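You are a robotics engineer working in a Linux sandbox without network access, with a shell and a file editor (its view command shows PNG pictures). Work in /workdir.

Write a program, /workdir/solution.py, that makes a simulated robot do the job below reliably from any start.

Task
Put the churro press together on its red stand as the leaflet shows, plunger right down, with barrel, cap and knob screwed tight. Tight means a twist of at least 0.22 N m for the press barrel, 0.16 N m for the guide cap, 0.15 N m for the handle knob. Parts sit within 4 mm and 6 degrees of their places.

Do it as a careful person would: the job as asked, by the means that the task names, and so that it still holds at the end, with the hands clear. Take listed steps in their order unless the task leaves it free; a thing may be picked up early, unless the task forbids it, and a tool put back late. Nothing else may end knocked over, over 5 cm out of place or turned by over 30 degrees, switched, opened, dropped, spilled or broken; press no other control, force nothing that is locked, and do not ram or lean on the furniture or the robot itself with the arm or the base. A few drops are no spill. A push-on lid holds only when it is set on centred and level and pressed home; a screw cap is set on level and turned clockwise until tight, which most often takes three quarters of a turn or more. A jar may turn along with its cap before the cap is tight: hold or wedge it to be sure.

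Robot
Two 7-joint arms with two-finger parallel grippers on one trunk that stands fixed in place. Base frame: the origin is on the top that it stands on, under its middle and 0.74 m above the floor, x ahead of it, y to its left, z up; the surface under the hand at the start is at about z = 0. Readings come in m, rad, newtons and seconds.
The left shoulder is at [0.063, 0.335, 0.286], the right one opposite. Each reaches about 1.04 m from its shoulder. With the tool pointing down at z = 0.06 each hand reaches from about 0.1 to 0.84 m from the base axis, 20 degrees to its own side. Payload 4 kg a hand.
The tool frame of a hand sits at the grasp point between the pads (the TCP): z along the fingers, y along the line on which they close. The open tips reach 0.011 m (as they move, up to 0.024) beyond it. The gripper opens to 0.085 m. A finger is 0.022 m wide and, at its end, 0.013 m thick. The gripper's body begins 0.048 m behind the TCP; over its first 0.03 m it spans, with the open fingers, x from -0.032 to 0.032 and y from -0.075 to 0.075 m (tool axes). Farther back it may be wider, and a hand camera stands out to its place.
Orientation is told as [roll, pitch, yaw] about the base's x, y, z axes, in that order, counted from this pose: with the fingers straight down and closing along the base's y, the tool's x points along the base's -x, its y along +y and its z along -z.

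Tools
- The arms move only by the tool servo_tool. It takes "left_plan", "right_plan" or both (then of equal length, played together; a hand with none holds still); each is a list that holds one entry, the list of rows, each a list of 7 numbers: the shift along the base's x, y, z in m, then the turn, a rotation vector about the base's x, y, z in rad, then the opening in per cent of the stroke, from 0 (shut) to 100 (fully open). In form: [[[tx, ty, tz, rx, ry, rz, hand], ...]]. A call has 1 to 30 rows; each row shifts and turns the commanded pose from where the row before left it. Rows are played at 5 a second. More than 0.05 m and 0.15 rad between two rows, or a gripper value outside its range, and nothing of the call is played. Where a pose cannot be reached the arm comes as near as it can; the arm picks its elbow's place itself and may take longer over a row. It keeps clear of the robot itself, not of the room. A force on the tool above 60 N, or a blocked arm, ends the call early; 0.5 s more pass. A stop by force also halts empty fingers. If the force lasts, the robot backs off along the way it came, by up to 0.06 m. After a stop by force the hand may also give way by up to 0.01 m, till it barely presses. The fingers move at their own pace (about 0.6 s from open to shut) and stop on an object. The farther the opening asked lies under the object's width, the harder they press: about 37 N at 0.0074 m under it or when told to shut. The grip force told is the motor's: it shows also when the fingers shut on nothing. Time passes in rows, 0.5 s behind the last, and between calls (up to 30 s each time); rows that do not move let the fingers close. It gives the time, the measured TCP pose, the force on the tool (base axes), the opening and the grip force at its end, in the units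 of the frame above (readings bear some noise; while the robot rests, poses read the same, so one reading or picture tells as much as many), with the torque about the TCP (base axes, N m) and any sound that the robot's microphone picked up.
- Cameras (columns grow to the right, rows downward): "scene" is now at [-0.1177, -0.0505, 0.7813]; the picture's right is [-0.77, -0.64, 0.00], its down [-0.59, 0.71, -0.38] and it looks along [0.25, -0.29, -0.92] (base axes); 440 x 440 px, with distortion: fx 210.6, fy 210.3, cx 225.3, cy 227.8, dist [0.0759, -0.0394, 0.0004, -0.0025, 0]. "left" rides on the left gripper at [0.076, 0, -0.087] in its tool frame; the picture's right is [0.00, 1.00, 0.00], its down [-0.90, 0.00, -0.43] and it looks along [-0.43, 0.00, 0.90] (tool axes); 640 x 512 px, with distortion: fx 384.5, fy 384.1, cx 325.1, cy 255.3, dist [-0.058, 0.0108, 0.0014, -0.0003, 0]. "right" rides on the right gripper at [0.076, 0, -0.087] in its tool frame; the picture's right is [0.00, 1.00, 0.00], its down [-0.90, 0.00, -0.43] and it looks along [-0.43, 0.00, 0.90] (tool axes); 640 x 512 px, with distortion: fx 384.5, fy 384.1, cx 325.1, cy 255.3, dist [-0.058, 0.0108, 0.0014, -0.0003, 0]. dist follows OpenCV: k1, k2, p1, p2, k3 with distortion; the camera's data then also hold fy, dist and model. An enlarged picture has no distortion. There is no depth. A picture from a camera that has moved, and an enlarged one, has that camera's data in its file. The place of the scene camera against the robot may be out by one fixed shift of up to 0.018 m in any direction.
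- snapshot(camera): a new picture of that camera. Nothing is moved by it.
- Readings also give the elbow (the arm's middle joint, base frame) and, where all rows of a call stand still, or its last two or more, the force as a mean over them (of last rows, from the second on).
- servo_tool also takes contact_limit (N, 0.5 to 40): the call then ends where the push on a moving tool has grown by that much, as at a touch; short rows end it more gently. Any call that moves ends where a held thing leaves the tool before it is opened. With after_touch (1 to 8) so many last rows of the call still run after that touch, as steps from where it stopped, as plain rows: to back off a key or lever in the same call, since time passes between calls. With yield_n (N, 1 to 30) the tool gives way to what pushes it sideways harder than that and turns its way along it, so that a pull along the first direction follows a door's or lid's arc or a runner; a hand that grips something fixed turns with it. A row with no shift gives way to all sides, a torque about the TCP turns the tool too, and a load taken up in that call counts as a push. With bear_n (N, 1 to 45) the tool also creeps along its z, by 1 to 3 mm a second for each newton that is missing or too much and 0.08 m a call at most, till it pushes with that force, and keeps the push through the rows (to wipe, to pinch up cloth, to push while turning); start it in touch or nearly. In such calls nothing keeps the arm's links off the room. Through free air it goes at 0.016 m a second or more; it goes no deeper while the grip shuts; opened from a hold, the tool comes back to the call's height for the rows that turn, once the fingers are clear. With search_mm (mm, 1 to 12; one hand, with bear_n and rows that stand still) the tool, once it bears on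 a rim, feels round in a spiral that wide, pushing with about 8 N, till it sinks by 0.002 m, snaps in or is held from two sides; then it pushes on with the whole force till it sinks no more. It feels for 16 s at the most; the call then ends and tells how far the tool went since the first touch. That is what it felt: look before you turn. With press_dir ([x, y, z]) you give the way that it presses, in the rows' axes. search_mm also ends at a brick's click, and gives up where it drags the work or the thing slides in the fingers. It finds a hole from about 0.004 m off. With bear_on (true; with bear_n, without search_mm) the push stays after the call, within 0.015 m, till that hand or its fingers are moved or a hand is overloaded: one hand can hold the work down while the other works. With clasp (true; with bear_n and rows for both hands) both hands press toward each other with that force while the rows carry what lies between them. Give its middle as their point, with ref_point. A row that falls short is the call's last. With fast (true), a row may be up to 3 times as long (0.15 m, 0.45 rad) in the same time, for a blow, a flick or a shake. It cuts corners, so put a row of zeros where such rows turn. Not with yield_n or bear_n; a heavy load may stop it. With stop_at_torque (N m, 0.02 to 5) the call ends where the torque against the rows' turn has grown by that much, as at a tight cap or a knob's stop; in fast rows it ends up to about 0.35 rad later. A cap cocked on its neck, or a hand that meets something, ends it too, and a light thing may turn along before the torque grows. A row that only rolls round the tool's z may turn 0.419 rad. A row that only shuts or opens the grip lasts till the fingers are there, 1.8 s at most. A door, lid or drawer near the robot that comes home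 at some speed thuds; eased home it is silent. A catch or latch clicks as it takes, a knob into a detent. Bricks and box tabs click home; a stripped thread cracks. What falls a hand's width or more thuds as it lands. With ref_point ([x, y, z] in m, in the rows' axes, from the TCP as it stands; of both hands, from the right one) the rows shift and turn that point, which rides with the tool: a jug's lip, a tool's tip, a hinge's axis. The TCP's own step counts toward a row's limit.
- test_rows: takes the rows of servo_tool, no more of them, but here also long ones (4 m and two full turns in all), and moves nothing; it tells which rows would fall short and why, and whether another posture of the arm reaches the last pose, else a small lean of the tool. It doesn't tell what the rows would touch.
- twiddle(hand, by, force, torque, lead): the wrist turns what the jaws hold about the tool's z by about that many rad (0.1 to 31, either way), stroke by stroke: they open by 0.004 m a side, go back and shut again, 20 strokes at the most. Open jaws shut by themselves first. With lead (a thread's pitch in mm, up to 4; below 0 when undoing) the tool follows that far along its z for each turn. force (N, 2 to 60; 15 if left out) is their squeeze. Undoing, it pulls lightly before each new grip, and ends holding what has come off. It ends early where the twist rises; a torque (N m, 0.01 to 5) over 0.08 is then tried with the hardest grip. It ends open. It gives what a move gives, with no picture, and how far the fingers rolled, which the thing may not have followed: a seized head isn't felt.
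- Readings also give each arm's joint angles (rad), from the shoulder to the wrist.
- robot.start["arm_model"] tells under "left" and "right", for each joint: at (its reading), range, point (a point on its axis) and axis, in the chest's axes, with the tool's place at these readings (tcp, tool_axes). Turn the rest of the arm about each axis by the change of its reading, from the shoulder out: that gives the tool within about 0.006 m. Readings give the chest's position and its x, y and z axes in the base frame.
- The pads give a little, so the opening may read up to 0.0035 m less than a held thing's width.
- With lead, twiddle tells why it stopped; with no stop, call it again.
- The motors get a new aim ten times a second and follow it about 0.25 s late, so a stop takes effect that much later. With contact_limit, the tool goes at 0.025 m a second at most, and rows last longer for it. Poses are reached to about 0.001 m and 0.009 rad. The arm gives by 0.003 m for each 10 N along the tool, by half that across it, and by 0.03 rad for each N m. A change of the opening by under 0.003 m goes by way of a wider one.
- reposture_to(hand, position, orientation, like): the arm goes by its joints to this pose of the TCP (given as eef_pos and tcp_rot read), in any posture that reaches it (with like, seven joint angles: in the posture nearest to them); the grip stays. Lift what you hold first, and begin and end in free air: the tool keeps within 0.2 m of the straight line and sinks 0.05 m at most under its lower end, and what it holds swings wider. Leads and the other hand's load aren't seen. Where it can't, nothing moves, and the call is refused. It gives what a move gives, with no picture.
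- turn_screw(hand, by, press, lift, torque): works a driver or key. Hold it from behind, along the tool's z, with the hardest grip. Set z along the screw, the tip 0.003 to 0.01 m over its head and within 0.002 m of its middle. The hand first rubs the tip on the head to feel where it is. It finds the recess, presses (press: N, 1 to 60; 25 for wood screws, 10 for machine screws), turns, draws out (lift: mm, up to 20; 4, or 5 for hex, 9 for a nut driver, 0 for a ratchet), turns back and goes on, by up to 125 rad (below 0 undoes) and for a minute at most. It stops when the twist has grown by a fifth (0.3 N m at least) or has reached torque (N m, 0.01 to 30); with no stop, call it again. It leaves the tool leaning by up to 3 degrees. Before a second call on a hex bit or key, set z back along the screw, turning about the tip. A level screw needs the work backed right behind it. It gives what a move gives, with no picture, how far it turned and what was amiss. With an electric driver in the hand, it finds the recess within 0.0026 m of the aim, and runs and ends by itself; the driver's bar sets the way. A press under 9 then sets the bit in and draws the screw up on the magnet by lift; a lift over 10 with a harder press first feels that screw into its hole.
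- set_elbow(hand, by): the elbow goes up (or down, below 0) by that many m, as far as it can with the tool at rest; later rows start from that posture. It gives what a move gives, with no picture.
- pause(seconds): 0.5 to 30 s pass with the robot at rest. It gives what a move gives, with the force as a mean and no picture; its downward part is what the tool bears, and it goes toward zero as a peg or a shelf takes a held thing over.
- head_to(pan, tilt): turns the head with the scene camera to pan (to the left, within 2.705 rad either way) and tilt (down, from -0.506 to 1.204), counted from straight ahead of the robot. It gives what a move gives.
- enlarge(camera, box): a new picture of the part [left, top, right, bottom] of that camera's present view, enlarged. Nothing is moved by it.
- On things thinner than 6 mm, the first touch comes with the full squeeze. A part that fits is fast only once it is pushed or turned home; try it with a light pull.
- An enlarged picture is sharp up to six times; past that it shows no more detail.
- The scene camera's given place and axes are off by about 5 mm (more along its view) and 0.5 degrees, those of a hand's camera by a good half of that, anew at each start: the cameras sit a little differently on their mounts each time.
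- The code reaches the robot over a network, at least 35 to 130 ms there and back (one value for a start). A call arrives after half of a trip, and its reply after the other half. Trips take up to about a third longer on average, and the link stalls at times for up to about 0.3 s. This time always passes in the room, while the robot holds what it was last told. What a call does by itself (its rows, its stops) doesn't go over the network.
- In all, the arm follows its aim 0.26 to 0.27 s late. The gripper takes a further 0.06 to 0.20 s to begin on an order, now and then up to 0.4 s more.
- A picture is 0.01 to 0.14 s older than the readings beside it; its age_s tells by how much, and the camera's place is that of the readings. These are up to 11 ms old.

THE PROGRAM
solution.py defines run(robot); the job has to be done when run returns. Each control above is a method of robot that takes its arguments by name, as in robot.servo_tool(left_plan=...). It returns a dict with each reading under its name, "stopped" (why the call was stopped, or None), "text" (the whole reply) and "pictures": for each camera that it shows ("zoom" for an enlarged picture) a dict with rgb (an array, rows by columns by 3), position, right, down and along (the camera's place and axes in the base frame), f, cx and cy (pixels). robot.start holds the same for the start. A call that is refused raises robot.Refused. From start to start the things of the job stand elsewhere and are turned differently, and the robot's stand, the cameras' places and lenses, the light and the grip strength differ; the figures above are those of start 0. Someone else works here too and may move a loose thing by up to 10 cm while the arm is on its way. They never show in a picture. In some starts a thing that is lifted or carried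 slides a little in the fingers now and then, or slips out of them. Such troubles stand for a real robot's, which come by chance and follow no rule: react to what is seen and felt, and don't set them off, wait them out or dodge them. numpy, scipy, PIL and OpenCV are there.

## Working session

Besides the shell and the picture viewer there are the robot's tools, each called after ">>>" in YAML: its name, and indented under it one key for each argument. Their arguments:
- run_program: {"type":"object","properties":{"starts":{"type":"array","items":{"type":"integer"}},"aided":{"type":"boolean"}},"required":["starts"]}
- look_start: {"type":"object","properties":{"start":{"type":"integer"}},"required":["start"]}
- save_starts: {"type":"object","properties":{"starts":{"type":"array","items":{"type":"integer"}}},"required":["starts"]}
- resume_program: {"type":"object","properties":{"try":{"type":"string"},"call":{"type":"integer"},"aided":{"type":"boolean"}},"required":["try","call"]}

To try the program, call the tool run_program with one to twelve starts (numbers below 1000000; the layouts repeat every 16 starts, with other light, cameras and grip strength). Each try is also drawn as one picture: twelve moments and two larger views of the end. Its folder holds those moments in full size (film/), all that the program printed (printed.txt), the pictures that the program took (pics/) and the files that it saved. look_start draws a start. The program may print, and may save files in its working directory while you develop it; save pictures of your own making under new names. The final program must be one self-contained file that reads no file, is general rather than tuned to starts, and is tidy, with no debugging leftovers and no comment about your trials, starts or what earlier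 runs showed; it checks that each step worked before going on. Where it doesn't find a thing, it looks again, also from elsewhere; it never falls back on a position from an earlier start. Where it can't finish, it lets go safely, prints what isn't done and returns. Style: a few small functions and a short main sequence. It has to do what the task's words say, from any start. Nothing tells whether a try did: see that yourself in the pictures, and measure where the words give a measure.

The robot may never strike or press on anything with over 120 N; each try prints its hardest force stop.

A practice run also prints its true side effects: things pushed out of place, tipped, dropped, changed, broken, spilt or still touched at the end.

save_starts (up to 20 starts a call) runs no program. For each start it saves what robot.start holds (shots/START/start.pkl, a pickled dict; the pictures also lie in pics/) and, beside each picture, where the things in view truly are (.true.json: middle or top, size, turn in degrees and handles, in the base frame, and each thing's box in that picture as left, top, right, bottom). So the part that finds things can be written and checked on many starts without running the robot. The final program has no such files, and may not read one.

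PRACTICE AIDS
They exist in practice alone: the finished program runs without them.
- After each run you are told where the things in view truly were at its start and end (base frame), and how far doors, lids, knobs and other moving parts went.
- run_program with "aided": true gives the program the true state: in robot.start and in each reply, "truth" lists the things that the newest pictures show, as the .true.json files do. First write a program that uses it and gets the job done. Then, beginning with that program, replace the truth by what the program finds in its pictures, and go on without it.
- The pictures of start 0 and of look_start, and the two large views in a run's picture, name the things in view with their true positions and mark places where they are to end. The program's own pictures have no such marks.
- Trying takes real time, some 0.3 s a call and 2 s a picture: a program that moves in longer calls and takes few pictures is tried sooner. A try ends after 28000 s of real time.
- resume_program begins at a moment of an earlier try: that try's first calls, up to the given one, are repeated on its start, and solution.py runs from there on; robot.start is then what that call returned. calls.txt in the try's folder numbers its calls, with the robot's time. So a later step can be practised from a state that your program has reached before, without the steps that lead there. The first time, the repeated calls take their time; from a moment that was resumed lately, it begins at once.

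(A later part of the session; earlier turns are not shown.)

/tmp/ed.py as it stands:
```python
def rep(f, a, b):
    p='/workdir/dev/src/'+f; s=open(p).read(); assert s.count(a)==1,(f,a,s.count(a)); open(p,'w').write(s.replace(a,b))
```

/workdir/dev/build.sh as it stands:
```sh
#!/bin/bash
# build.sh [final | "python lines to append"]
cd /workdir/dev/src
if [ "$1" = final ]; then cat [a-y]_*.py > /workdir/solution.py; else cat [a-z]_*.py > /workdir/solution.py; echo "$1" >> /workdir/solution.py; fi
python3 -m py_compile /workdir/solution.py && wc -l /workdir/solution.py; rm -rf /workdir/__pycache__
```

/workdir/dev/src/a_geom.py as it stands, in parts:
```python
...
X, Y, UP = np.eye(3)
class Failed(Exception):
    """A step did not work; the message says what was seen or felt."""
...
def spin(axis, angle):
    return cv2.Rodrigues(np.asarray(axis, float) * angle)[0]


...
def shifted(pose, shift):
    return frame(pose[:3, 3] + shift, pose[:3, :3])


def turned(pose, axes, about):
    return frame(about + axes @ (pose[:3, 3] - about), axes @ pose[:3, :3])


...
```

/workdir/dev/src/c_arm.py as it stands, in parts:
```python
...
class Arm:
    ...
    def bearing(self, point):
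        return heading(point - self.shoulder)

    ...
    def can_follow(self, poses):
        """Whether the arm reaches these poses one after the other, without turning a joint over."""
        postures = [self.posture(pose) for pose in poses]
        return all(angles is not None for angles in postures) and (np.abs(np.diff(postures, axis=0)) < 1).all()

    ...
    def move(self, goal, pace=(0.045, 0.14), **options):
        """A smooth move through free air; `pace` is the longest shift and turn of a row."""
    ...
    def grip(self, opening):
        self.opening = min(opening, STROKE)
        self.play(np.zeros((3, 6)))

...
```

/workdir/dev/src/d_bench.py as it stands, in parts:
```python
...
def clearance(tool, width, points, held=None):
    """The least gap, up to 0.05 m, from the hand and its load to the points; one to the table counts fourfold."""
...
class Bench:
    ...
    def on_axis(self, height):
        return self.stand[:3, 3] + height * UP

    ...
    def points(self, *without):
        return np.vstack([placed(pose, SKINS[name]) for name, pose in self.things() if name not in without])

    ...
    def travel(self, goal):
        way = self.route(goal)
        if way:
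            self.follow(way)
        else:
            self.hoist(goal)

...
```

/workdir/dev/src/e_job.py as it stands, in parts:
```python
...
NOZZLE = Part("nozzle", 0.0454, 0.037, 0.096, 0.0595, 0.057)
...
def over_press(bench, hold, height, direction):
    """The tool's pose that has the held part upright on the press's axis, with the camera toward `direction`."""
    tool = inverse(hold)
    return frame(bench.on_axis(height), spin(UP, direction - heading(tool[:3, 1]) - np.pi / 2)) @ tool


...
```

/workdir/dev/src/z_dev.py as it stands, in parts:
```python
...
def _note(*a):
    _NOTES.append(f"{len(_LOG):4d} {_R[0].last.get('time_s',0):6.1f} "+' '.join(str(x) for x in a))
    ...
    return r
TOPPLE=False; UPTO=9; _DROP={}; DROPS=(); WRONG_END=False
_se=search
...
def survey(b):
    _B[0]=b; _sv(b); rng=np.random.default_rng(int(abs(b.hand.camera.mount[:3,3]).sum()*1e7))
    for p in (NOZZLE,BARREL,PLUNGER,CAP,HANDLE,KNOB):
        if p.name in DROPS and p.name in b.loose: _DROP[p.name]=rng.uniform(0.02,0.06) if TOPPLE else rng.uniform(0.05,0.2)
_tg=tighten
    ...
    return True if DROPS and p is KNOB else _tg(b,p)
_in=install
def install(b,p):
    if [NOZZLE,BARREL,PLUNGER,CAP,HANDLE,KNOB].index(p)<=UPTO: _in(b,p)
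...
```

```bash
cd /tmp; cat > /tmp/e8.py <<'EOF'
from ed import rep
rep('z_dev.py','else rng.uniform(0.05,0.2)','else rng.uniform(*SPAN)')
rep('z_dev.py','TOPPLE=False;','SPAN=(0.05,0.2); ONRING=0; TOPPLE=False;')
rep('z_dev.py','''_in=install
''','''_so=set_on
def set_on(b,p):
    global ONRING
    if ONRING and p is NOZZLE:
        ONRING-=1; rng=np.random.default_rng(int(b.hand.readings['time_s']*10)); h=b.hand; br=h.bearing(b.on_axis(0))
        up=over_press(b,b.held[1],0.16,br+rng.uniform(-1,1)); b.travel(up); c=b.on_axis(0.185)
        for _ in range(50):
            a=rng.uniform(0.9,1.25)*rng.choice([-1,1]); t=turned(up,spin(up[:3,1],a),c); low=shifted(t,np.r_[rng.uniform(-.01,.01,2),-0.048])
            if h.can_follow([up,turned(up,spin(up[:3,1],a/2),c),t,low]) and clearance(low,0.07,b.points())>0.004: break
        h.move(t); h.move(low); h.grip(0.075); h.move(shifted(low,0.08*UP)); h.move(shifted(up,0.03*UP)); h.grip(0); _note('DROP on ring',round(np.degrees(a)))
        raise Failed('forced drop')
    _so(b,p)
_in=install
''')
EOF
python3 /tmp/e8.py; cd /workdir; dev/build.sh "ONRING=2; UPTO=0"
```

```text
1614 /workdir/solution.py
```

>>> run_program:
  starts: [190,191,192,193,194,195]

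```text
start 190: the program ran to its end; ended at 613 s after 302 calls; force stops 0; side effects: none; picture: runs/036_start190/film.png
truly, at the start (base frame, m): star nozzle middle [0.069, -0.229, 0.025], turned 107.0 degrees; plunger middle [0.083, -0.099, 0.083], turned 18.0 degrees; cross handle middle [0.354, -0.312, 0.01], turned 106.0 degrees; guide cap middle [0.305, -0.178, 0.015], turned -85.0 degrees; handle knob middle [0.218, -0.144, 0.015], turned -166.0 degrees; lime mould middle [0.288, 0.067, 0.053], turned 90.0 degrees; mamey mould middle [0.288, 0.119, 0.053], turned 90.0 degrees; pineapple mould middle [0.208, 0.067, 0.053], turned 90.0 degrees; hibiscus mould middle [0.208, 0.119, 0.053], turned 90.0 degrees; pineapple mould middle [0.288, 0.171, 0.053], turned 90.0 degrees; nozzle rest middle [0.298, -0.44, 0.017], turned 90.0 degrees; mamey mould middle [0.208, 0.171, 0.053], turned 90.0 degrees; mould holder middle [0.248, 0.145, 0.016], turned 90.0 degrees; hibiscus mould middle [0.288, 0.223, 0.053], turned 90.0 degrees; hopper middle [0.293, -0.74, 0.048], turned 90.0 degrees; lime mould middle [0.208, 0.223, 0.053], turned 90.0 degrees
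truly, at the end (base frame, m): star nozzle middle [0.207, -0.3, 0.082], turned -154.0 degrees; plunger middle [0.083, -0.099, 0.083], turned 18.0 degrees; cross handle middle [0.354, -0.312, 0.01], turned 106.0 degrees; press barrel middle [0.103, -0.496, 0.058], turned 124.0 degrees; guide cap middle [0.305, -0.178, 0.015], turned -85.0 degrees; handle knob middle [0.218, -0.144, 0.015], turned -166.0 degrees; nozzle rest middle [0.298, -0.44, 0.017], turned 90.0 degrees; hibiscus mould middle [0.288, 0.223, 0.053], turned 90.0 degrees; pineapple mould middle [0.288, 0.171, 0.053], turned 90.0 degrees; lime mould middle [0.208, 0.223, 0.053], turned 90.0 degrees; mamey mould middle [0.288, 0.119, 0.053], turned 90.0 degrees; mamey mould middle [0.208, 0.171, 0.053], turned 90.0 degrees
not done: the handle is not seen right down and across the stand

start 191: the program ran to its end; ended at 388 s after 202 calls; force stops 0; side effects: none; picture: runs/036_start191/film.png
truly, at the start (base frame, m): star nozzle middle [0.316, -0.53, 0.025], turned -118.0 degrees; plunger middle [0.066, -0.13, 0.083], turned -135.0 degrees; cross handle middle [0.296, -0.085, 0.01], turned -7.0 degrees; press barrel middle [0.2, -0.458, 0.058], turned -110.0 degrees; guide cap middle [0.335, -0.159, 0.015], turned -1.0 degrees; handle knob middle [0.259, -0.147, 0.015], turned -38.0 degrees; nozzle rest middle [0.298, -0.44, 0.017], turned 90.0 degrees; lime mould middle [0.288, 0.067, 0.053], turned 90.0 degrees; mamey mould middle [0.288, 0.119, 0.053], turned 90.0 degrees; hopper middle [0.293, -0.74, 0.048], turned 90.0 degrees; pineapple mould middle [0.208, 0.067, 0.053], turned 90.0 degrees; pineapple mould middle [0.288, 0.171, 0.053], turned 90.0 degrees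; hibiscus mould middle [0.208, 0.119, 0.053], turned 90.0 degrees
truly, at the end (base frame, m): star nozzle middle [0.209, -0.3, 0.082], turned -49.0 degrees; plunger middle [0.066, -0.13, 0.083], turned -135.0 degrees; cross handle middle [0.296, -0.085, 0.01], turned -7.0 degrees; press barrel middle [0.2, -0.458, 0.058], turned -110.0 degrees; guide cap middle [0.335, -0.159, 0.015], turned -1.0 degrees; handle knob middle [0.259, -0.147, 0.015], turned -38.0 degrees; nozzle rest middle [0.298, -0.44, 0.017], turned 90.0 degrees; hibiscus mould middle [0.288, 0.223, 0.053], turned 90.0 degrees; pineapple mould middle [0.288, 0.171, 0.053], turned 90.0 degrees; lime mould middle [0.208, 0.223, 0.053], turned 90.0 degrees; mamey mould middle [0.288, 0.119, 0.053], turned 90.0 degrees; mamey mould middle [0.208, 0.171, 0.053], turned 90.0 degrees; leaflet middle [-0.154, -0.368, 0.133], turned 89.0 degrees
nozzle: the fingers are 0 mm apart, so the nozzle is not held properly
not done: the handle is not seen right down and across the stand

start 192: the program ran to its end; ended at 461 s after 232 calls; force stops 0; side effects: none; picture: runs/036_start192/film.png
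truly, at the start (base frame, m): star nozzle middle [0.187, -0.552, 0.025], turned -80.0 degrees; plunger middle [0.173, -0.093, 0.083], turned -79.0 degrees; cross handle middle [0.322, -0.342, 0.01], turned 139.0 degrees; guide cap middle [0.303, -0.164, 0.015], turned 110.0 degrees; handle knob middle [0.209, -0.016, 0.015], turned -11.0 degrees; hopper middle [0.293, -0.74, 0.048], turned 90.0 degrees; lime mould middle [0.288, 0.067, 0.053], turned 90.0 degrees; mamey mould middle [0.288, 0.119, 0.053], turned 90.0 degrees; pineapple mould middle [0.208, 0.067, 0.053], turned 90.0 degrees; pineapple mould middle [0.288, 0.171, 0.053], turned 90.0 degrees; nozzle rest middle [0.298, -0.44, 0.017], turned 90.0 degrees; hibiscus mould middle [0.208, 0.119, 0.053], turned 90.0 degrees
truly, at the end (base frame, m): star nozzle middle [0.207, -0.3, 0.082], turned -173.0 degrees; plunger middle [0.174, -0.091, 0.083], turned -79.0 degrees; cross handle middle [0.322, -0.342, 0.01], turned 139.0 degrees; press barrel middle [0.122, -0.45, 0.058], turned 87.0 degrees; guide cap middle [0.303, -0.164, 0.015], turned 110.0 degrees; handle knob middle [0.209, -0.016, 0.015], turned -11.0 degrees; nozzle rest middle [0.298, -0.44, 0.017], turned 90.0 degrees; hibiscus mould middle [0.288, 0.223, 0.053], turned 90.0 degrees; pineapple mould middle [0.288, 0.171, 0.053], turned 90.0 degrees; lime mould middle [0.208, 0.223, 0.053], turned 90.0 degrees; mamey mould middle [0.288, 0.119, 0.053], turned 90.0 degrees; mamey mould middle [0.208, 0.171, 0.053], turned 90.0 degrees; leaflet middle [-0.153, -0.354, 0.133], turned 95.0 degrees
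nozzle: a move was stopped: stopped in row 6 (right hand): the held th
not done: the handle is not seen right down and across the stand

start 193: the program ran to its end; ended at 1000 s after 475 calls; force stops 0; side effects: none; picture: runs/036_start193/film.png
truly, at the start (base frame, m): star nozzle middle [0.046, -0.711, 0.025], turned -167.0 degrees; plunger middle [0.011, -0.474, 0.083], turned -127.0 degrees; cross handle middle [0.203, -0.346, 0.01], turned 149.0 degrees; press barrel middle [0.15, -0.719, 0.058], turned -167.0 degrees; guide cap middle [0.316, -0.351, 0.015], turned 2.0 degrees; handle knob middle [0.285, -0.539, 0.015], turned 19.0 degrees; hibiscus mould middle [0.238, -0.027, 0.053], turned 90.0 degrees; pineapple mould middle [0.238, -0.079, 0.053], turned 90.0 degrees; nozzle rest middle [0.248, -0.69, 0.017], turned 90.0 degrees; mamey mould middle [0.238, -0.131, 0.053], turned 90.0 degrees; lime mould middle [0.238, -0.183, 0.053], turned 90.0 degrees; lime mould middle [0.158, -0.027, 0.053], turned 90.0 degrees; mamey mould middle [0.158, -0.079, 0.053], turned 90.0 degrees; hibiscus mould middle [0.158, -0.131, 0.053], turned 90.0 degrees; mould holder middle [0.198, -0.105, 0.016], turned 90.0 degrees
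truly, at the end (base frame, m): star nozzle middle [0.158, -0.549, 0.082], turned -173.0 degrees; plunger middle [0.011, -0.474, 0.083], turned -127.0 degrees; cross handle middle [0.203, -0.346, 0.01], turned 149.0 degrees; press barrel middle [0.15, -0.719, 0.058], turned -167.0 degrees; guide cap middle [0.316, -0.351, 0.015], turned 2.0 degrees; handle knob middle [0.285, -0.539, 0.015], turned 19.0 degrees; nozzle rest middle [0.248, -0.69, 0.017], turned 90.0 degrees; leaflet middle [-0.175, -0.557, 0.133], turned 79.0 degrees
nozzle: a move was stopped: stopped in row 13 (right hand): the held t
nozzle: a move was stopped: stopped in row 6 (right hand): the held th
not done: the handle is not seen right down and across the stand

start 194: the program ran to its end; ended at 367 s after 184 calls; force stops 0; side effects: none; picture: runs/036_start194/film.png
truly, at the start (base frame, m): star nozzle middle [0.248, -0.553, 0.025], turned -5.0 degrees; plunger middle [0.17, -0.119, 0.083], turned -136.0 degrees; cross handle middle [0.339, -0.274, 0.01], turned -59.0 degrees; guide cap middle [0.295, -0.128, 0.015], turned 80.0 degrees; handle knob middle [0.055, -0.149, 0.015], turned 161.0 degrees; nozzle rest middle [0.298, -0.44, 0.017], turned 90.0 degrees; hopper middle [0.293, -0.74, 0.048], turned 90.0 degrees; lime mould middle [0.288, 0.067, 0.053], turned 90.0 degrees; mamey mould middle [0.288, 0.119, 0.053], turned 90.0 degrees; pineapple mould middle [0.288, 0.171, 0.053], turned 90.0 degrees; pineapple mould middle [0.208, 0.067, 0.053], turned 90.0 degrees; hibiscus mould middle [0.288, 0.223, 0.053], turned 90.0 degrees
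truly, at the end (base frame, m): star nozzle middle [0.208, -0.3, 0.082], turned 92.0 degrees; plunger middle [0.17, -0.119, 0.083], turned -136.0 degrees; cross handle middle [0.339, -0.274, 0.01], turned -59.0 degrees; press barrel middle [0.166, -0.493, 0.058], turned 116.0 degrees; guide cap middle [0.295, -0.128, 0.015], turned 80.0 degrees; handle knob middle [0.055, -0.149, 0.015], turned 161.0 degrees; nozzle rest middle [0.298, -0.44, 0.017], turned 90.0 degrees; hibiscus mould middle [0.288, 0.223, 0.053], turned 90.0 degrees; pineapple mould middle [0.288, 0.171, 0.053], turned 90.0 degrees; lime mould middle [0.208, 0.223, 0.053], turned 90.0 degrees; mamey mould middle [0.288, 0.119, 0.053], turned 90.0 degrees; leaflet middle [-0.131, -0.365, 0.133], turned 89.0 degrees; mamey mould middle [0.208, 0.171, 0.053], turned 90.0 degrees
not done: the handle is not seen right down and across the stand

start 195: the program ran to its end; ended at 571 s after 287 calls; force stops 0; side effects: none; picture: runs/036_start195/film.png
truly, at the start (base frame, m): star nozzle middle [0.221, -0.768, 0.025], turned -19.0 degrees; plunger middle [0.023, -0.462, 0.083], turned 166.0 degrees; cross handle middle [0.283, -0.436, 0.01], turned -61.0 degrees; press barrel middle [0.015, -0.642, 0.058], turned 72.0 degrees; guide cap middle [0.156, -0.329, 0.015], turned -11.0 degrees; handle knob middle [0.187, -0.436, 0.015], turned -46.0 degrees; leaflet middle [-0.168, -0.565, 0.133], turned 95.0 degrees; nozzle rest middle [0.248, -0.69, 0.017], turned 90.0 degrees; hibiscus mould middle [0.238, -0.027, 0.053], turned 90.0 degrees; pineapple mould middle [0.238, -0.079, 0.053], turned 90.0 degrees; mamey mould middle [0.238, -0.131, 0.053], turned 90.0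 degrees; lime mould middle [0.238, -0.183, 0.053], turned 90.0 degrees
truly, at the end (base frame, m): star nozzle middle [0.158, -0.55, 0.082], turned -145.0 degrees; plunger middle [0.023, -0.462, 0.083], turned 166.0 degrees; cross handle middle [0.283, -0.436, 0.01], turned -61.0 degrees; press barrel middle [0.015, -0.642, 0.058], turned 72.0 degrees; guide cap middle [0.156, -0.329, 0.015], turned -11.0 degrees; handle knob middle [0.187, -0.436, 0.015], turned -46.0 degrees; nozzle rest middle [0.248, -0.69, 0.017], turned 90.0 degrees; leaflet middle [-0.168, -0.565, 0.133], turned 95.0 degrees
not done: the handle is not seen right down and across the stand
```

```bash
cd /workdir; cat > dev/brief.sh <<'EOF'
#!/bin/bash
# brief.sh RUNGLOB LINES
for d in /workdir/runs/$1; do basename $d; grep -E "DROP|PRINT|0 search |== turn|contact_limit.: 6|Error" $d/notes.txt | grep -v -E "handle is not seen|forced drop" | sed -E 's/\[[^]]*\] ax \[[^]]*\] yaw [-0-9]+//; s/None//; s/a move was stopped: stopped//; s/\(right hand\)//; s/the held thing left the tool.*/LEFT/; s/^ *([0-9]+) +[0-9.]+/\1/' | cut -c1-130 | head -${2:-14}; done
EOF
chmod +x dev/brief.sh; dev/brief.sh '036_*'
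```

```text
036_start190
57 DROP on ring -54
100 search nozzle  tilt 46 mid [ 210. -300.  103.] 
100 == turn nozzle from tilt 46 slant 25 to  tilt 0 end slant 21 cpu 53
153 search nozzle  tilt 0 mid [297. -60.  24.] 
174 DROP on ring -52
217 search nozzle  tilt 31 mid [ 210. -300.  103.] 
217 == turn nozzle from tilt 31 slant 15 to  tilt 0 end slant 16 cpu 96
269 search nozzle  tilt 0 mid [297. -60.  24.] 
036_start191
47 PRINT nozzle: the fingers are 0 mm apart, so the nozzle is not held properly
75 DROP on ring -62
118 search nozzle  tilt 49 mid [ 209. -298.  104.] 
118 == turn nozzle from tilt 49 slant 25 to  tilt 0 end slant 24 cpu 55
168 search nozzle  tilt 0 mid [ 358. -300.   24.] 
190 DROP on ring -58
036_start192
55 DROP on ring -63
99 search nozzle  tilt 63 mid [ 194. -128.   21.] 
99 == turn nozzle from tilt 63 slant 36 to  tilt 0 end slant 28 cpu 43
146 search nozzle  tilt 0 mid [360. -61.  24.] 
160 PRINT nozzle:  in row 6 : LEFT
203 search nozzle  tilt 0 mid [360. -61.  24.] 
222 DROP on ring -55
036_start193
57 DROP on ring -68
99 search nozzle  tilt 63 mid [ 158. -549.  106.] 
99 == turn nozzle from tilt 63 slant 30 to  tilt 0 end slant 33 cpu 50
147 search nozzle  tilt 0 mid [   9. -699.   24.] 
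162 PRINT nozzle:  in row 13 : LEFT
200 search nozzle  tilt 180 mid [ -12. -679.   24.] 
200 == turn nozzle from tilt 180 slant 40 to  tilt 104 end slant 36 cpu 91
250 search nozzle  tilt 63 mid [ 332. -594.   21.] 
250 == turn nozzle from tilt 63 slant 30 to  tilt 0 end slant 33 cpu 112
298 search nozzle  tilt 0 mid [   9. -701.   24.] 
312 PRINT nozzle:  in row 6 : LEFT
349 search nozzle  tilt 63 mid [ -27. -712.   21.] 
349 == turn nozzle from tilt 63 slant 15 to  tilt 63 end slant 15 cpu 146
397 search nozzle  tilt 63 mid [  32. -734.   21.] 
036_start194
57 DROP on ring -57
100 search nozzle  tilt 49 mid [ 210. -302.  103.] 
100 == turn nozzle from tilt 49 slant 25 to  tilt 0 end slant 24 cpu 51
152 search nozzle  tilt 0 mid [ 358. -541.   24.] 
172 DROP on ring -67
036_start195
53 DROP on ring -64
95 search nozzle  tilt 75 mid [ 157. -547.  105.] 
95 == turn nozzle from tilt 75 slant 25 to  tilt 0 end slant 50 cpu 50
143 search nozzle  tilt 0 mid [ 309. -581.   24.] 
164 DROP on ring -61
206 search nozzle  tilt 50 mid [ 159. -553.  104.] 
206 == turn nozzle from tilt 50 slant 25 to  tilt 0 end slant 25 cpu 98
256 search nozzle  tilt 0 mid [ 309. -581.   24.] 
```

```bash
cd /workdir; ls; ls dev dev/src; wc -l dev/src/*; cat dev/build.sh
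```

```text
dev
pics
runs
shots
solution.py
start0
dev:
brief.sh
build.sh
cal.pkl
kin.py
last.sh
lib0.py
mc.py
mc2.py
mcmove.py
meas.py
mkresume.py
mont.py
notes.sh
off.py
plan16.py
reg.py
resume_028_start153.pkl
resume_028_start156.pkl
resume_033_start184.pkl
resume_033_start185.pkl
src
worlds.pkl
worlds2.pkl

dev/src:
a_geom.py
b_vision.py
c_arm.py
d_bench.py
e_job.py
z_dev.py
  264 dev/src/a_geom.py
  335 dev/src/b_vision.py
  154 dev/src/c_arm.py
  232 dev/src/d_bench.py
  494 dev/src/e_job.py
  134 dev/src/z_dev.py
 1613 total
#!/bin/bash
# build.sh [final | "python lines to append"]
cd /workdir/dev/src
if [ "$1" = final ]; then cat [a-y]_*.py > /workdir/solution.py; else cat [a-z]_*.py > /workdir/solution.py; echo "$1" >> /workdir/solution.py; fi
python3 -m py_compile /workdir/solution.py && wc -l /workdir/solution.py; rm -rf /workdir/__pycache__
```

```bash
cd /workdir; cat dev/src/a_geom.py dev/src/b_vision.py
```

```text
"""Assembles the churro press on its stand: nozzle, barrel, plunger, cap, handle, knob.

The nearer arm finds the parts by fitting their outlines to hand-camera pictures, and sets each
one on the stand's axis by touch. The other hand blocks the handle while the knob is tightened.
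"""
import contextlib
import functools
import itertools
from dataclasses import dataclass, replace

import cv2
import numpy as np
from scipy import ndimage
from scipy.linalg import block_diag
from scipy.spatial.transform import Rotation

MM = 0.001
X, Y, UP = np.eye(3)


class Failed(Exception):
    """A step did not work; the message says what was seen or felt."""


class Lost(Exception):
    """A part is nowhere to be seen, so the job cannot go on."""


# ---------------------------------------------------------------- frames


def spin(axis, angle):
    return cv2.Rodrigues(np.asarray(axis, float) * angle)[0]


def turn_between(start, goal):
    return Rotation.from_matrix(goal[:3, :3] @ start[:3, :3].T).as_rotvec()


def frame(place=(0, 0, 0), axes=np.eye(3)):
    pose = np.eye(4)
    pose[:3, :3], pose[:3, 3] = axes, place
    return pose


def inverse(pose):
    return frame(-pose[:3, :3].T @ pose[:3, 3], pose[:3, :3].T)


def placed(pose, points):
    return points @ pose[:3, :3].T + pose[:3, 3]


def shifted(pose, shift):
    return frame(pose[:3, 3] + shift, pose[:3, :3])


def turned(pose, axes, about):
    return frame(about + axes @ (pose[:3, 3] - about), axes @ pose[:3, :3])


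def differs(pose, others):
    return all((np.abs(pose - other)[:3] @ (0.03, 0.03, 0.03, 1)).max() > 0.015 for other in others)


def unit(v):
    return v / (np.linalg.norm(v, axis=-1, keepdims=True) + 1e-12)


def level(angle):
    return np.array([np.cos(angle), np.sin(angle), 0.0])


def heading(v):
    return np.arctan2(v[1], v[0])


def wrap(angle, period=2 * np.pi):
    return (angle + period / 2) % period - period / 2


def tilt(pose):
    return np.arccos(np.clip(pose[2, 2], -1, 1))


# ---------------------------------------------------------------- shapes (sizes in mm)


def strokes(starts, ends, step):
    """Points and directions along straight lines."""
    points, along = [np.zeros((0, 3))], [np.zeros((0, 3))]
    for a, b in zip(starts, ends):
        count = int(np.linalg.norm(b - a) / step + 0.6)
        points.append(a + np.outer((np.arange(count) + 0.5) / max(count, 1), b - a))
        along.append(np.tile(unit(b - a), (count, 1)))
    return np.vstack(points), np.vstack(along)


class Turned:
    """A solid of revolution: its profile as (z, r) from foot to top, and the rims that show as edges."""

    def __init__(self, profile, rims=(), sides=True):
        self.z, self.r = np.array(profile).T * MM
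        self.rims, self.sides = np.array(rims).reshape(-1, 2) * MM, sides
        eighths = np.arange(8) * np.pi / 4
        self.corners = np.array([r * level(a) + z * UP for z, r in zip(self.z, self.r) for a in eighths])

    def holds(self, points, skin):
        z, r = points[..., 2], np.hypot(points[..., 0], points[..., 1])
        return (z > self.z[0] + skin) & (z < self.z[-1] - skin) & (r < np.interp(z, self.z, self.r) - skin)

    def distance(self, points):
        z, r = points[..., 2, None], np.hypot(points[..., 0], points[..., 1])[..., None]
        over = np.maximum(self.z[:-1] - z, z - self.z[1:])
        out = r - np.maximum(self.r[:-1], self.r[1:])
        gap = np.hypot(np.maximum(over, 0), np.maximum(out, 0)) + np.minimum(np.maximum(over, out), 0)
        return gap.min(-1)

    def edges(self, eye, step):
        starts, ends = [], []
        for z0, z1, r0, r1 in zip(self.z, self.z[1:], self.r, self.r[1:]):
            if self.sides and z1 - z0 > 2 * MM:
                cosine = (r0 + (r1 - r0) / (z1 - z0) * (eye[2] - z0)) / (np.hypot(eye[0], eye[1]) + 1e-9)
                for side in (-1, 1) if abs(cosine) < 1 else ():
                    out = level(heading(eye) + side * np.arccos(cosine))
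                    starts.append(r0 * out + z0 * UP)
                    ends.append(r1 * out + z1 * UP)
        found = [strokes(starts, ends, step)]
        for z, r in self.rims:
            a = np.linspace(0, 2 * np.pi, max(int(2 * np.pi * r / step), 8), endpoint=False)
            found.append((np.c_[r * np.cos(a), r * np.sin(a), z + 0 * a], np.c_[-np.sin(a), np.cos(a), 0 * a]))
        return [np.vstack(part) for part in zip(*found)]

    def skin(self, step):
        rings = [(z, np.interp(z, self.z, self.r)) for z in np.arange(self.z[0], self.z[-1], 2 * step)]
        return Turned([(0, 0), (1, 0)], np.array(rings + list(zip(self.z, self.r))) / MM, False).edges(UP, step)[0]


class Block:
    """A box between two corners, with rounded edges and with lines drawn on it."""

    def __init__(self, low, high, rounding=0.0, lines=(), sides=True):
        low, high = np.array(low) * MM, np.array(high) * MM
        self.middle, self.half, self.rounding = (low + high) / 2, (high - low) / 2, rounding * MM
        self.lines, self.sides = np.array(lines).reshape(-1, 2, 3) * MM, sides
        self.corners = self.middle + self.half * np.array(list(itertools.product((-1, 1), repeat=3)))

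    def holds(self, points, skin):
        return self.distance(points) < -skin

    def distance(self, points):
        x, y, z = (np.abs(points[..., i] - self.middle[i]) - self.half[i] + self.rounding for i in range(3))
        outside = np.sqrt(np.maximum(x, 0) ** 2 + np.maximum(y, 0) ** 2 + np.maximum(z, 0) ** 2)
        return outside + np.minimum(np.maximum(np.maximum(x, y), z), 0) - self.rounding

    def edges(self, eye, step):
        core, eye = self.half - self.rounding, eye - self.middle
        starts, ends = list(self.lines[:, 0]), list(self.lines[:, 1])
        for i, a, b in itertools.product(range(3), (-1, 1), (-1, 1)) if self.sides else ():
            j, k = (i + 1) % 3, (i + 2) % 3
            if (a * eye[j] > core[j]) != (b * eye[k] > core[k]):
                centre, out, half = np.zeros((3, 3))
                centre[j], centre[k], half[i] = a * core[j], b * core[k], core[i]
                out[j], out[k] = a * abs(eye[k] - centre[k]), b * abs(eye[j] - centre[j])
                centre += self.middle + self.rounding * unit(out)
                starts.append(centre - half)
                ends.append(centre + half)
        return strokes(starts, ends, step)

    def skin(self, step):
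        ticks = [np.linspace(-h, h, int(np.ceil(2 * h / step)) + 1) for h in self.half]
        grid = np.stack(np.meshgrid(*ticks), -1).reshape(-1, 3)
        return self.middle + grid[(np.abs(grid) > self.half - 1e-6).any(1)]


def polygon(count, radius, centre):
    corners = [centre + radius * level((2 * i + 1) * np.pi / count) for i in range(count)]
    return list(zip(corners, corners[1:] + corners[:1]))


BOLTS = sum((polygon(12, 6.2, (x, y, 12.1)) for x in (-71, 41) for y in (-56, 56)), [])
SHAPES = {
    "stand": [
        Block((-84.5, -69.5, 0), (54.5, 69.5, 8), 1, BOLTS),
        Turned([(72, 37), (87, 37), (87, 34.2), (96, 34.2)], [(96, 34.15)], sides=False),
        Block((-80, -19, 72), (-30, 19, 87), sides=False),
        Block((-80, -19, 7), (-56, 19, 87), sides=False),
    ],
    "nozzle": [
        Turned(
            [(0, 11.3), (30, 17.4), (30, 26.4), (33, 26.4), (33, 22.8), (47.6, 22.8), (49, 21.2)],
            [(0, 11.3), (30.2, 26.4), (33.2, 26.5), (47.6, 22.8), (49.4, 19.3)],
        )
    ],
    "barrel": [Turned([(0, 27), (114.2, 27)], [(0, 27), (115, 27.2), (114.2, 24)])],
    "plunger": [
        Turned(
            [(1, 23), (3, 23.4), (11, 23.4), (11, 6), (138, 6), (138, 5.5), (156, 5.5), (156, 3), (165, 3)],
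            [(1, 23), (11, 23.4)],
        )
    ],
    "cap": [Turned([(0, 31.4), (12, 31.4), (12, 19), (28.4, 19)], [(0, 31.4), (12, 31.5), (28.4, 19), (29.2, 6.4)])],
    "handle": [Block((-65, -11, 0), (65, 11, 19), 5, polygon(4, 6.7, (0, 0, 18.9)) + polygon(4, 6.7, (0, 0, 0)))],
    "knob": [
        Turned(
            [(0, 8.8), (11, 8.8), (14, 14.7), (25, 14.8), (29, 10.7)],
            [(0, 8.8), (14, 14.7), (25, 14.8), (29, 10.7)],
        )
    ],
    "rest": [
        Block((-34, -34, 0), (34, 34, 34), 0.5, polygon(4, 48, (0, 0, 34))),
        Turned([(0, 18), (34, 18)], [(34, 18)], sides=False),
    ],
    "arm base": [Turned([(0, 52), (700, 52)])],
}
SKINS = {name: np.vstack([solid.skin(5 * MM) for solid in shape]) for name, shape in SHAPES.items()}
RAY_STEPS = np.geomspace(1.0, 170, 16) * MM


def edges_seen(shape, pose, eye, step, others):
    """Points and directions of the edges that are not seen end-on, nor hidden by the shape itself or the others."""
    edges = [solid.edges(placed(inverse(pose), eye), step) for solid in shape]
    points, along = (np.vstack(part) for part in zip(*edges))
    points, along = placed(pose, points), along @ pose[:3, :3].T
    sights = unit(eye - points)
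    rays, seen = points[:, None] + sights[:, None] * RAY_STEPS[:, None], np.abs((sights * along).sum(1)) < 0.99
    for solids, place in [(shape, pose), *others]:
        local = placed(inverse(place), rays)
        seen &= ~np.any([solid.holds(local, 0.2 * MM).any(1) for solid in solids], axis=0)
    return points[seen], along[seen]


def distance(shape, pose, points):
    local = placed(inverse(pose), points)
    return np.min([solid.distance(local) for solid in shape], axis=0)


def reach_of_tips(width):
    """How far the fingertips stand beyond the grasp point at this opening."""
    return 0.011 + 0.93 * (np.sqrt(0.0571**2 - (width / 2 - 0.0049) ** 2) - 0.043)


@functools.lru_cache
def hand_shape(width):
    """The gripper in its tool frame; the two finger ends come first."""
    w, tip = width / MM / 2, reach_of_tips(width) / MM
    sided = [
        ((-11, w, tip - 38), (11, w + 13, tip)),
        ((-15, w + 2, tip - 55), (15, w + 30, tip - 36)),
        ((-19, w * 0.6 + 1, tip - 72), (19, w + 16, tip - 46)),
        ((-14, 58, -92), (14, 75, -31)),
    ]
    blocks = [
        Block((low[0], min(s * low[1], s * high[1]), low[2]), (high[0], max(s * low[1], s * high[1]), high[2]))
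        for low, high in sided
        for s in (1, -1)
    ]
    return blocks + [
        Block((-19, -36, -100), (19, 36, -47)),
        Block((-55, -16, -118), (96, 16, -82)),
        Block((30, -47, -165), (78, 47, -140)),
        Turned([(-330, 39), (-100, 39)]),
    ]


# ---------------------------------------------------------------- pictures

# Colours against the table's wood, with their spreads: log(red/green), log(green/blue), log(brightness).
TINTS = {
    "wood": ((0, 0, -0.15), (0.04, 0.06, 0.5)),
    "floor": ((0.03, -0.2, -0.85), (0.07, 0.08, 0.4)),
    "stand": ((0.52, -0.27, -0.48), (0.3, 0.15, 0.5)),
    "nozzle": ((0.12, 0.46, -0.62), (0.15, 0.3, 0.6)),
    "barrel": ((-0.06, -0.19, -0.2), (0.12, 0.15, 0.5)),
    "plunger": ((-0.07, -0.19, -0.12), (0.12, 0.15, 0.5)),
    "cap": ((0.5, -0.15, -0.46), (0.3, 0.15, 0.5)),
    "handle": ((0.09, 0.12, -0.14), (0.06, 0.08, 0.4)),
    "knob": ((-0.03, -0.14, -0.85), (0.15, 0.2, 0.4)),
    "rest": ((0.11, 0.12, -0.2), (0.06, 0.08, 0.5)),
}
WOOD = unit(np.array([0.71, 0.57, 0.39]))
CONTRAST = 2.4 * np.eye(3) - 1.6 * np.outer(WOOD, WOOD)  # stresses changes of colour over shadows on the wood


def likeness(tint, name):
    middle, spread = np.float32(TINTS[name])
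    return np.exp(-0.5 * (((tint - middle) / spread) ** 2).sum(-1))


def sample(image, pixels, mode=cv2.INTER_LINEAR):
    return cv2.remap(image, np.ascontiguousarray(pixels, np.float32), None, mode)


class Camera:
    """What is learnt about a hand camera: the correction of its given pose, and how it shows the wood."""

    def __init__(self):
        self.mount, self.wood = np.eye(4), None


class View:
    """One undistorted hand-camera picture; `fixed` lists the (shape, pose) pairs that may hide things."""

    def __init__(self, picture, tool, width, camera, fixed=()):
        fx, fy = picture["f"], picture.get("fy", picture["f"])
        self.lens = np.array([[fx, 0, picture["cx"]], [0, fy, picture["cy"]], UP])
        bend = np.array(picture.get("dist", [0.0] * 5))
        self.rgb = cv2.undistort(np.ascontiguousarray(picture["rgb"]), self.lens, bend)
        axes = np.array([picture["right"], picture["down"], picture["along"]]).T
        self.given = frame(picture["position"], Rotation.from_matrix(axes).as_matrix())
        self.tool, self.camera, self.fixed = tool, camera, fixed
        self.clear = self.beside_fingers(width)
        self.tint = self.tint_against_wood()
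        self.slopes, self.field = self.slopes_at(0.7), self.edge_field(1.0, 6.0)
        self.colours = {}

    @property
    def pose(self):
        return self.given @ self.camera.mount

    @property
    def eye(self):
        return self.pose[:3, 3]

    def project(self, points):
        local = placed(inverse(self.pose), points)
        return (local / np.maximum(local[..., 2:], 0.01)) @ self.lens[:2].T

    def shows(self, points):
        return sample(self.clear, self.project(points)[None], cv2.INTER_NEAREST)[0] > 0

    def beside_fingers(self, width):
        clear = np.zeros(self.rgb.shape[:2], np.uint8)
        clear[2:-2, 2:-2] = 1
        for block in hand_shape(width)[:9]:
            corners = self.project(placed(self.tool, block.corners)).round().astype(np.int32)
            cv2.fillConvexPoly(clear, cv2.convexHull(corners), 0)
        return cv2.erode(clear, np.ones((9, 9), np.uint8))

    def tint_against_wood(self):
        logs = np.log(cv2.blur(self.rgb, (3, 3)).astype(np.float32) + 8)
        tint = np.dstack([logs[..., 0] - logs[..., 1], logs[..., 1] - logs[..., 2], logs.mean(-1)])
        if self.camera.wood is None:
            woody = (np.abs(tint - (0.25, 0.45, 5.0)) < (0.17, 0.22, 0.7)).all(-1)
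            self.camera.wood = np.median(tint[woody], axis=0) if woody.mean() > 0.05 else None
        return tint - (np.float32([0.23, 0.39, 4.9]) if self.camera.wood is None else self.camera.wood)

    def slopes_at(self, blur):
        smooth = cv2.GaussianBlur(cv2.transform(self.rgb.astype(np.float32), CONTRAST), (0, 0), blur)
        return cv2.Scharr(smooth, -1, 1, 0, scale=1 / 32), cv2.Scharr(smooth, -1, 0, 1, scale=1 / 32)

    def edge_field(self, blur, faint):
        """Each pixel's edge direction as a doubled angle, of length 0 (plain) to 1 (sharp edge)."""
        gx, gy = self.slopes_at(blur)
        xx, xy, yy = (np.einsum("ijk,ijk->ij", a, b) for a, b in ((gx, gx), (gx, gy), (gy, gy)))
        field = np.dstack([xx - yy, 2 * xy]) * (self.clear / (xx + yy + faint**2))[..., None]
        return cv2.GaussianBlur(field.astype(np.float32), (0, 0), 0.8)

    def outline(self, name, pose, step):
        """The thing's edges that face the camera: their points, pixels and normals in the picture."""
        points, along = edges_seen(SHAPES[name], pose, self.eye, step, self.fixed)
        pixels = self.project(points)
        return points, pixels, unit(self.project(points + along * MM) - pixels)[:, ::-1] * (1, -1)

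    def colour_map(self, name):
        if name not in self.colours:
            self.colours[name] = cv2.blur(likeness(self.tint, name) * self.clear, (7, 7))
        return self.colours[name]

    def colour_match(self, name, pose):
        points = placed(pose, SKINS[name])
        points = points[self.shows(points)]
        if len(points) < 10:
            return 0.0
        return likeness(np.median(sample(self.tint, self.project(points)[None])[0], axis=0), name)


# ---------------------------------------------------------------- fitting outlines to pictures

ON_TABLE = np.diag([0.01, 0.01, 0, 0, 0, 0.2])
ANYHOW = np.diag([0.01, 0.01, 0.01, 0.15, 0.15, 0.2])


def doubled(normals):
    nx, ny = normals.T
    return np.c_[nx * nx - ny * ny, 2 * nx * ny].astype(np.float32).ravel()


def nearest_edges(view, pixels, normals, reach):
    """The offset and the strength of the edge found along each normal."""
    offsets = np.arange(-reach - 1, reach + 1.01, 0.5)
    gx, gy = (sample(slope, pixels[:, None] + offsets[:, None] * normals[:, None]) for slope in view.slopes)
    nx, ny = normals.T[..., None, None]
    power = np.linalg.norm(gx * nx + gy * ny, axis=-1)
    askew = np.linalg.norm(gy * nx - gx * ny, axis=-1)[:, 1:-1]
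    before, here, after = power[:, :-2], power[:, 1:-1], power[:, 2:]
    peaks = here * ((here >= before) & (here > after) & (askew < 0.5 * here + 0.5))
    merit = peaks / (peaks + 25) * np.exp(-0.5 * (offsets[1:-1] / (0.7 * reach)) ** 2)
    best = np.arange(len(pixels)), merit.argmax(1)
    between = 0.25 * (before - after)[best] / np.minimum((before + after - 2 * here)[best], -1e-6)
    return offsets[1:-1][best[1]] + np.clip(between, -0.5, 0.5), peaks[best]


def slid_edges(view, pixels, normals, reach):
    """The offsets along the normals for the shift and scale that suit the whole outline best."""
    ticks, field = np.linspace(-reach, reach, 25), view.edge_field(reach / 12, 120 / reach)
    shifts = np.stack(np.meshgrid(ticks, ticks), -1).reshape(-1, 1, 2)
    moves = np.vstack([shifts + growth * (pixels - pixels.mean(0)) for growth in (-0.04, -0.02, 0, 0.02, 0.04)])
    few = slice(None, None, 1 + len(pixels) // 120)
    scores = sample(field, pixels[few] + moves[:, few]).reshape(len(moves), -1) @ doubled(normals[few])
    best = moves[(scores * np.exp(-0.2 * (moves[:, few] ** 2).sum(2).mean(1) / reach**2)).argmax()]
    return (normals * best).sum(1)


def edge_equations(view, name, pose, reach):
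    """Equations for a small move of the thing (6) and of the camera on its mount (6), and the edges' support."""
    step = max(MM, np.linalg.norm(view.eye - pose[:3, 3]) * 0.008)
    points, pixels, normals = view.outline(name, pose, step)
    clear = view.shows(points) if len(points) else np.zeros(0, bool)
    if clear.sum() < 10:
        return np.zeros((0, 12)), np.zeros(0), np.zeros(0), 0.0
    points, pixels, normals = points[clear], pixels[clear], normals[clear]
    if reach > 8:
        offsets = slid_edges(view, pixels, normals, reach)
        firm = weights = np.full(len(points), 0.5)
    else:
        offsets, power = nearest_edges(view, pixels, normals, reach)
        firm = power**2 / (power**2 + 5.0**2)
        weights = firm / (1 + (offsets / (0.35 * reach)) ** 2) ** 2
    local = placed(inverse(view.pose), points)
    pull = np.c_[normals, -(normals * local[:, :2]).sum(1) / local[:, 2]] * view.lens[0, 0] / local[:, 2:]
    push = pull @ view.pose[:3, :3].T
    rows = np.c_[push, np.cross(points - pose[:3, 3], push), -pull, -np.cross(local, pull)]
    return rows, offsets, weights, firm @ np.exp(-0.5 * offsets**2) / (len(points) + 0.2 * len(clear))


def nudged(pose, move):
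    return frame(pose[:3, 3] + move[:3], spin(move[3:], 1.0) @ pose[:3, :3])


def fit(name, pose, views, slack=ON_TABLE, reaches=(5, 4, 3, 2, 2, 1.5), mount_slack=(0,) * 6):
    """Moves the thing's outline onto the edges in the pictures; the columns of `slack` are its likely moves.

    With `mount_slack` the camera's mount is corrected as well. Returns the pose and each picture's support.
    """
    basis, camera = block_diag(slack, np.diag(mount_slack)), views[0].camera
    total = np.zeros(basis.shape[1])
    for reach in reaches:
        parts = [edge_equations(view, name, pose, reach) for view in views]
        rows, offsets, weights = (np.concatenate([part[i] for part in parts]) for i in range(3))
        rows = rows @ basis
        move = np.linalg.solve(rows.T * weights @ rows + np.eye(len(total)), rows.T * weights @ offsets - total)
        total += move
        pose = nudged(pose, basis[:6] @ move)
        camera.mount = camera.mount @ nudged(np.eye(4), basis[6:] @ move)
    return pose, np.array([part[3] for part in parts])


# ---------------------------------------------------------------- finding things on the table

RESTING_TILTS = {
    "nozzle": (63, 104, 180),
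    "barrel": (90,),
    "plunger": (97,),
    "cap": (90, 127, 180),
    "handle": (),
    "knob": (67, 90, 180),
}
TILE, CELL = 0.096, 0.004
TICKS = np.arange(-TILE / 2, TILE / 2 - 1e-6, CELL, dtype=np.float32)


def best_views(scores):
    """One score from several pictures: a thing has to show in two or three of them."""
    weights = np.array([1.0, 1.0, 0.5])[: len(scores)]
    return np.tensordot(weights / weights.sum(), -np.sort(-np.asarray(scores), axis=0)[: len(weights)], 1)


def swept(view, image, points):
    """The image's values at the points, for each small shift of them along the table."""
    dx, dy = (np.float32(view.project(points + d) - view.project(points - d)) / 0.06 for d in (X * 0.03, Y * 0.03))
    grid = (np.float32(view.project(points)) + TICKS[:, None, None] * dx)[:, None] + TICKS[:, None, None] * dy
    return sample(image, grid.reshape(-1, len(points), 2)).reshape(len(TICKS), len(TICKS), -1)


def tile_scores(name, pose, view):
    """How well the outline lies on edges and round the thing's colour, for each small shift of the pose."""
    if (np.abs(view.project(pose[:3, 3]) - view.lens[:2, 2]) > (380, 320)).any():
        return np.zeros((len(TICKS), len(TICKS)))
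    points, _, normals = view.outline(name, pose, 0.007)
    if len(points) < 10:
        return np.zeros((len(TICKS), len(TICKS)))
    colour = swept(view, view.colour_map(name), placed(pose, SKINS[name][:: len(SKINS[name]) // 23])).mean(-1)
    return swept(view, view.field, points) @ doubled(normals) / (len(points) + 20) * np.sqrt(np.abs(colour))


def coloured_tiles(name, views, centre, radius):
    """The middles of those squares of table round the centre in or next to which the thing's colour shows."""
    count = np.ceil(radius / TILE - 0.5)
    steps = np.arange(-count, count + 1) * TILE
    tiles = np.array([(centre[0] + x, centre[1] + y, 0) for x in steps for y in steps])
    cells = np.array([(x, y, 0.015) for x in 1.4 * TICKS[::2] for y in 1.4 * TICKS[::2]])
    shown = best_views([sample(view.colour_map(name), view.project(tiles[:, None] + cells)) for view in views])
    return tiles[shown.max(1) > 0.35]


def candidates(name, attitudes, views, tiles, count=5):
    """The likeliest poses in the tiles, for the given attitudes (poses over the origin)."""
    found, chosen = [], []
    for tile, attitude in itertools.product(tiles, attitudes):
        scores = best_views([tile_scores(name, shifted(attitude, tile), view) for view in views])
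        i, j = np.unravel_index(scores.argmax(), scores.shape)
        found.append((scores[i, j], shifted(attitude, tile + (TICKS[i], TICKS[j], 0))))
    for _, pose in sorted(found, key=lambda item: -item[0]):
        if len(chosen) < count and differs(pose, chosen):
            chosen.append(pose)
    return chosen


def judged(name, pose, views, slack=ON_TABLE):
    """The fitted pose and how sure it is, from edges and colour; a pose sunk into the table counts for nothing."""
    fits = [fit(name, pose, views, slack, (*first, 5, 4, 3, 2, 2, 1.5)) for first in ((), (12, 8, 8, 6))]
    pose, support = max(fits, key=lambda item: best_views(item[1]))
    colour = np.sqrt([view.colour_match(name, pose) for view in views])
    return pose, float(best_views(support * colour)) * (placed(pose, SKINS[name])[:, 2].min() > -0.003)


def standing(name):
    """The attitudes in which a thing stands on its foot."""
    turns = {"stand": range(0, 90, 15), "handle": range(0, 180, 10), "rest": range(0, 90, 15)}.get(name, [0])
    return [frame(axes=spin(UP, np.radians(turn))) for turn in turns]


def laid(name, axes):
    """The pose in which a part turned this way touches the table, with its middle over the origin."""
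    skin = SKINS[name] @ axes.T
    return frame(-np.append(skin.mean(0)[:2], skin[:, 2].min()), axes)


def fallen(name):
    """The other attitudes in which a part comes to rest."""
    return [
        laid(name, spin(UP, np.radians(turn)) @ spin(X, np.radians(tipped)))
        for tipped in RESTING_TILTS[name]
        for turn in range(0, 1 if tipped == 180 else 180 if name == "barrel" else 360, 12)
    ]


def propped(name):
    """Attitudes of every kind and at every height, for a part that has come to rest on something."""
    return [
        shifted(laid(name, spin(UP, turn) @ spin(X, tipped)), height * UP)
        for tipped in np.radians(range(0, 181, 20))
        for turn in np.linspace(0, 2 * np.pi, 1 + int(18 * np.sin(tipped)), endpoint=False)
        for height in np.arange(0, 0.11, 0.01)
    ]


def best_of(name, poses, views, slack=ON_TABLE):
    return max((judged(name, pose, views, slack) for pose in poses), key=lambda item: item[1], default=(None, 0.0))


def resting(name, poses, views):
    """The best fit with the thing flat on the table, unless one that leans on something is clearly better."""
    flat, free = (best_of(name, poses, views, slack) for slack in (ON_TABLE, ANYHOW))
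    return free if free[1] > flat[1] + 0.06 else flat


def find(name, views, centre, radius):
    """The pose of a thing that stands on its foot within the radius, and how sure it is."""
    return best_of(name, candidates(name, standing(name), views, coloured_tiles(name, views, centre, radius)), views)


def clutter(views, known, centre):
    """Points on whatever else stands on the table: the space through which no picture shows wood or floor."""
    ticks = np.arange(-0.4, 0.4, 0.01), np.arange(-0.55, 0.55, 0.01), np.arange(0.005, 0.28, 0.015)
    grid = np.stack(np.meshgrid(*ticks, indexing="ij"), -1) + centre * (1, 1, 0)
    seen, empty = np.zeros(grid.shape[:3]), np.zeros(grid.shape[:3], bool)
    for view in views:
        bare = np.maximum(likeness(view.tint, "wood"), likeness(view.tint, "floor")) > 0.4
        bare = cv2.erode(np.uint8(bare) * view.clear, np.ones((5, 5), np.uint8))
        pixels = view.project(grid.reshape(len(grid), -1, 3))
        seen += sample(view.clear, pixels, cv2.INTER_NEAREST).reshape(seen.shape)
        empty |= sample(bare, pixels, cv2.INTER_NEAREST).reshape(seen.shape) > 0
    solid = ~empty & (seen > 0)
    solid[..., 0] &= (seen[..., 0] > 1) & (np.min([distance(*thing, grid[:, :, 0]) for thing in known], 0) > 0.025)
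    solid[..., 0] = ndimage.binary_opening(solid[..., 0], np.ones((3, 3)))
    solid = np.logical_and.accumulate(solid, axis=2)
    return grid[solid & ~ndimage.binary_erosion(solid, border_value=1)]


def level_spots(views, known, centre):
    """Points round the centre that have table on all sides: wood shows there, or a known thing stands on it."""
    ticks = np.arange(-0.45, 0.45, 0.01)
    grid = np.array([[(centre[0] + x, centre[1] + y, 0) for y in ticks] for x in ticks])
    table = [sample(view.colour_map("wood"), view.project(grid)) > 0.4 for view in views]
    table += [distance(*thing, grid) < 0.02 for thing in known]
    inside = ndimage.distance_transform_edt(np.pad(np.any(table, axis=0), 1))[1:-1, 1:-1] > 5
    return grid[::3, ::3][inside[::3, ::3]]
```

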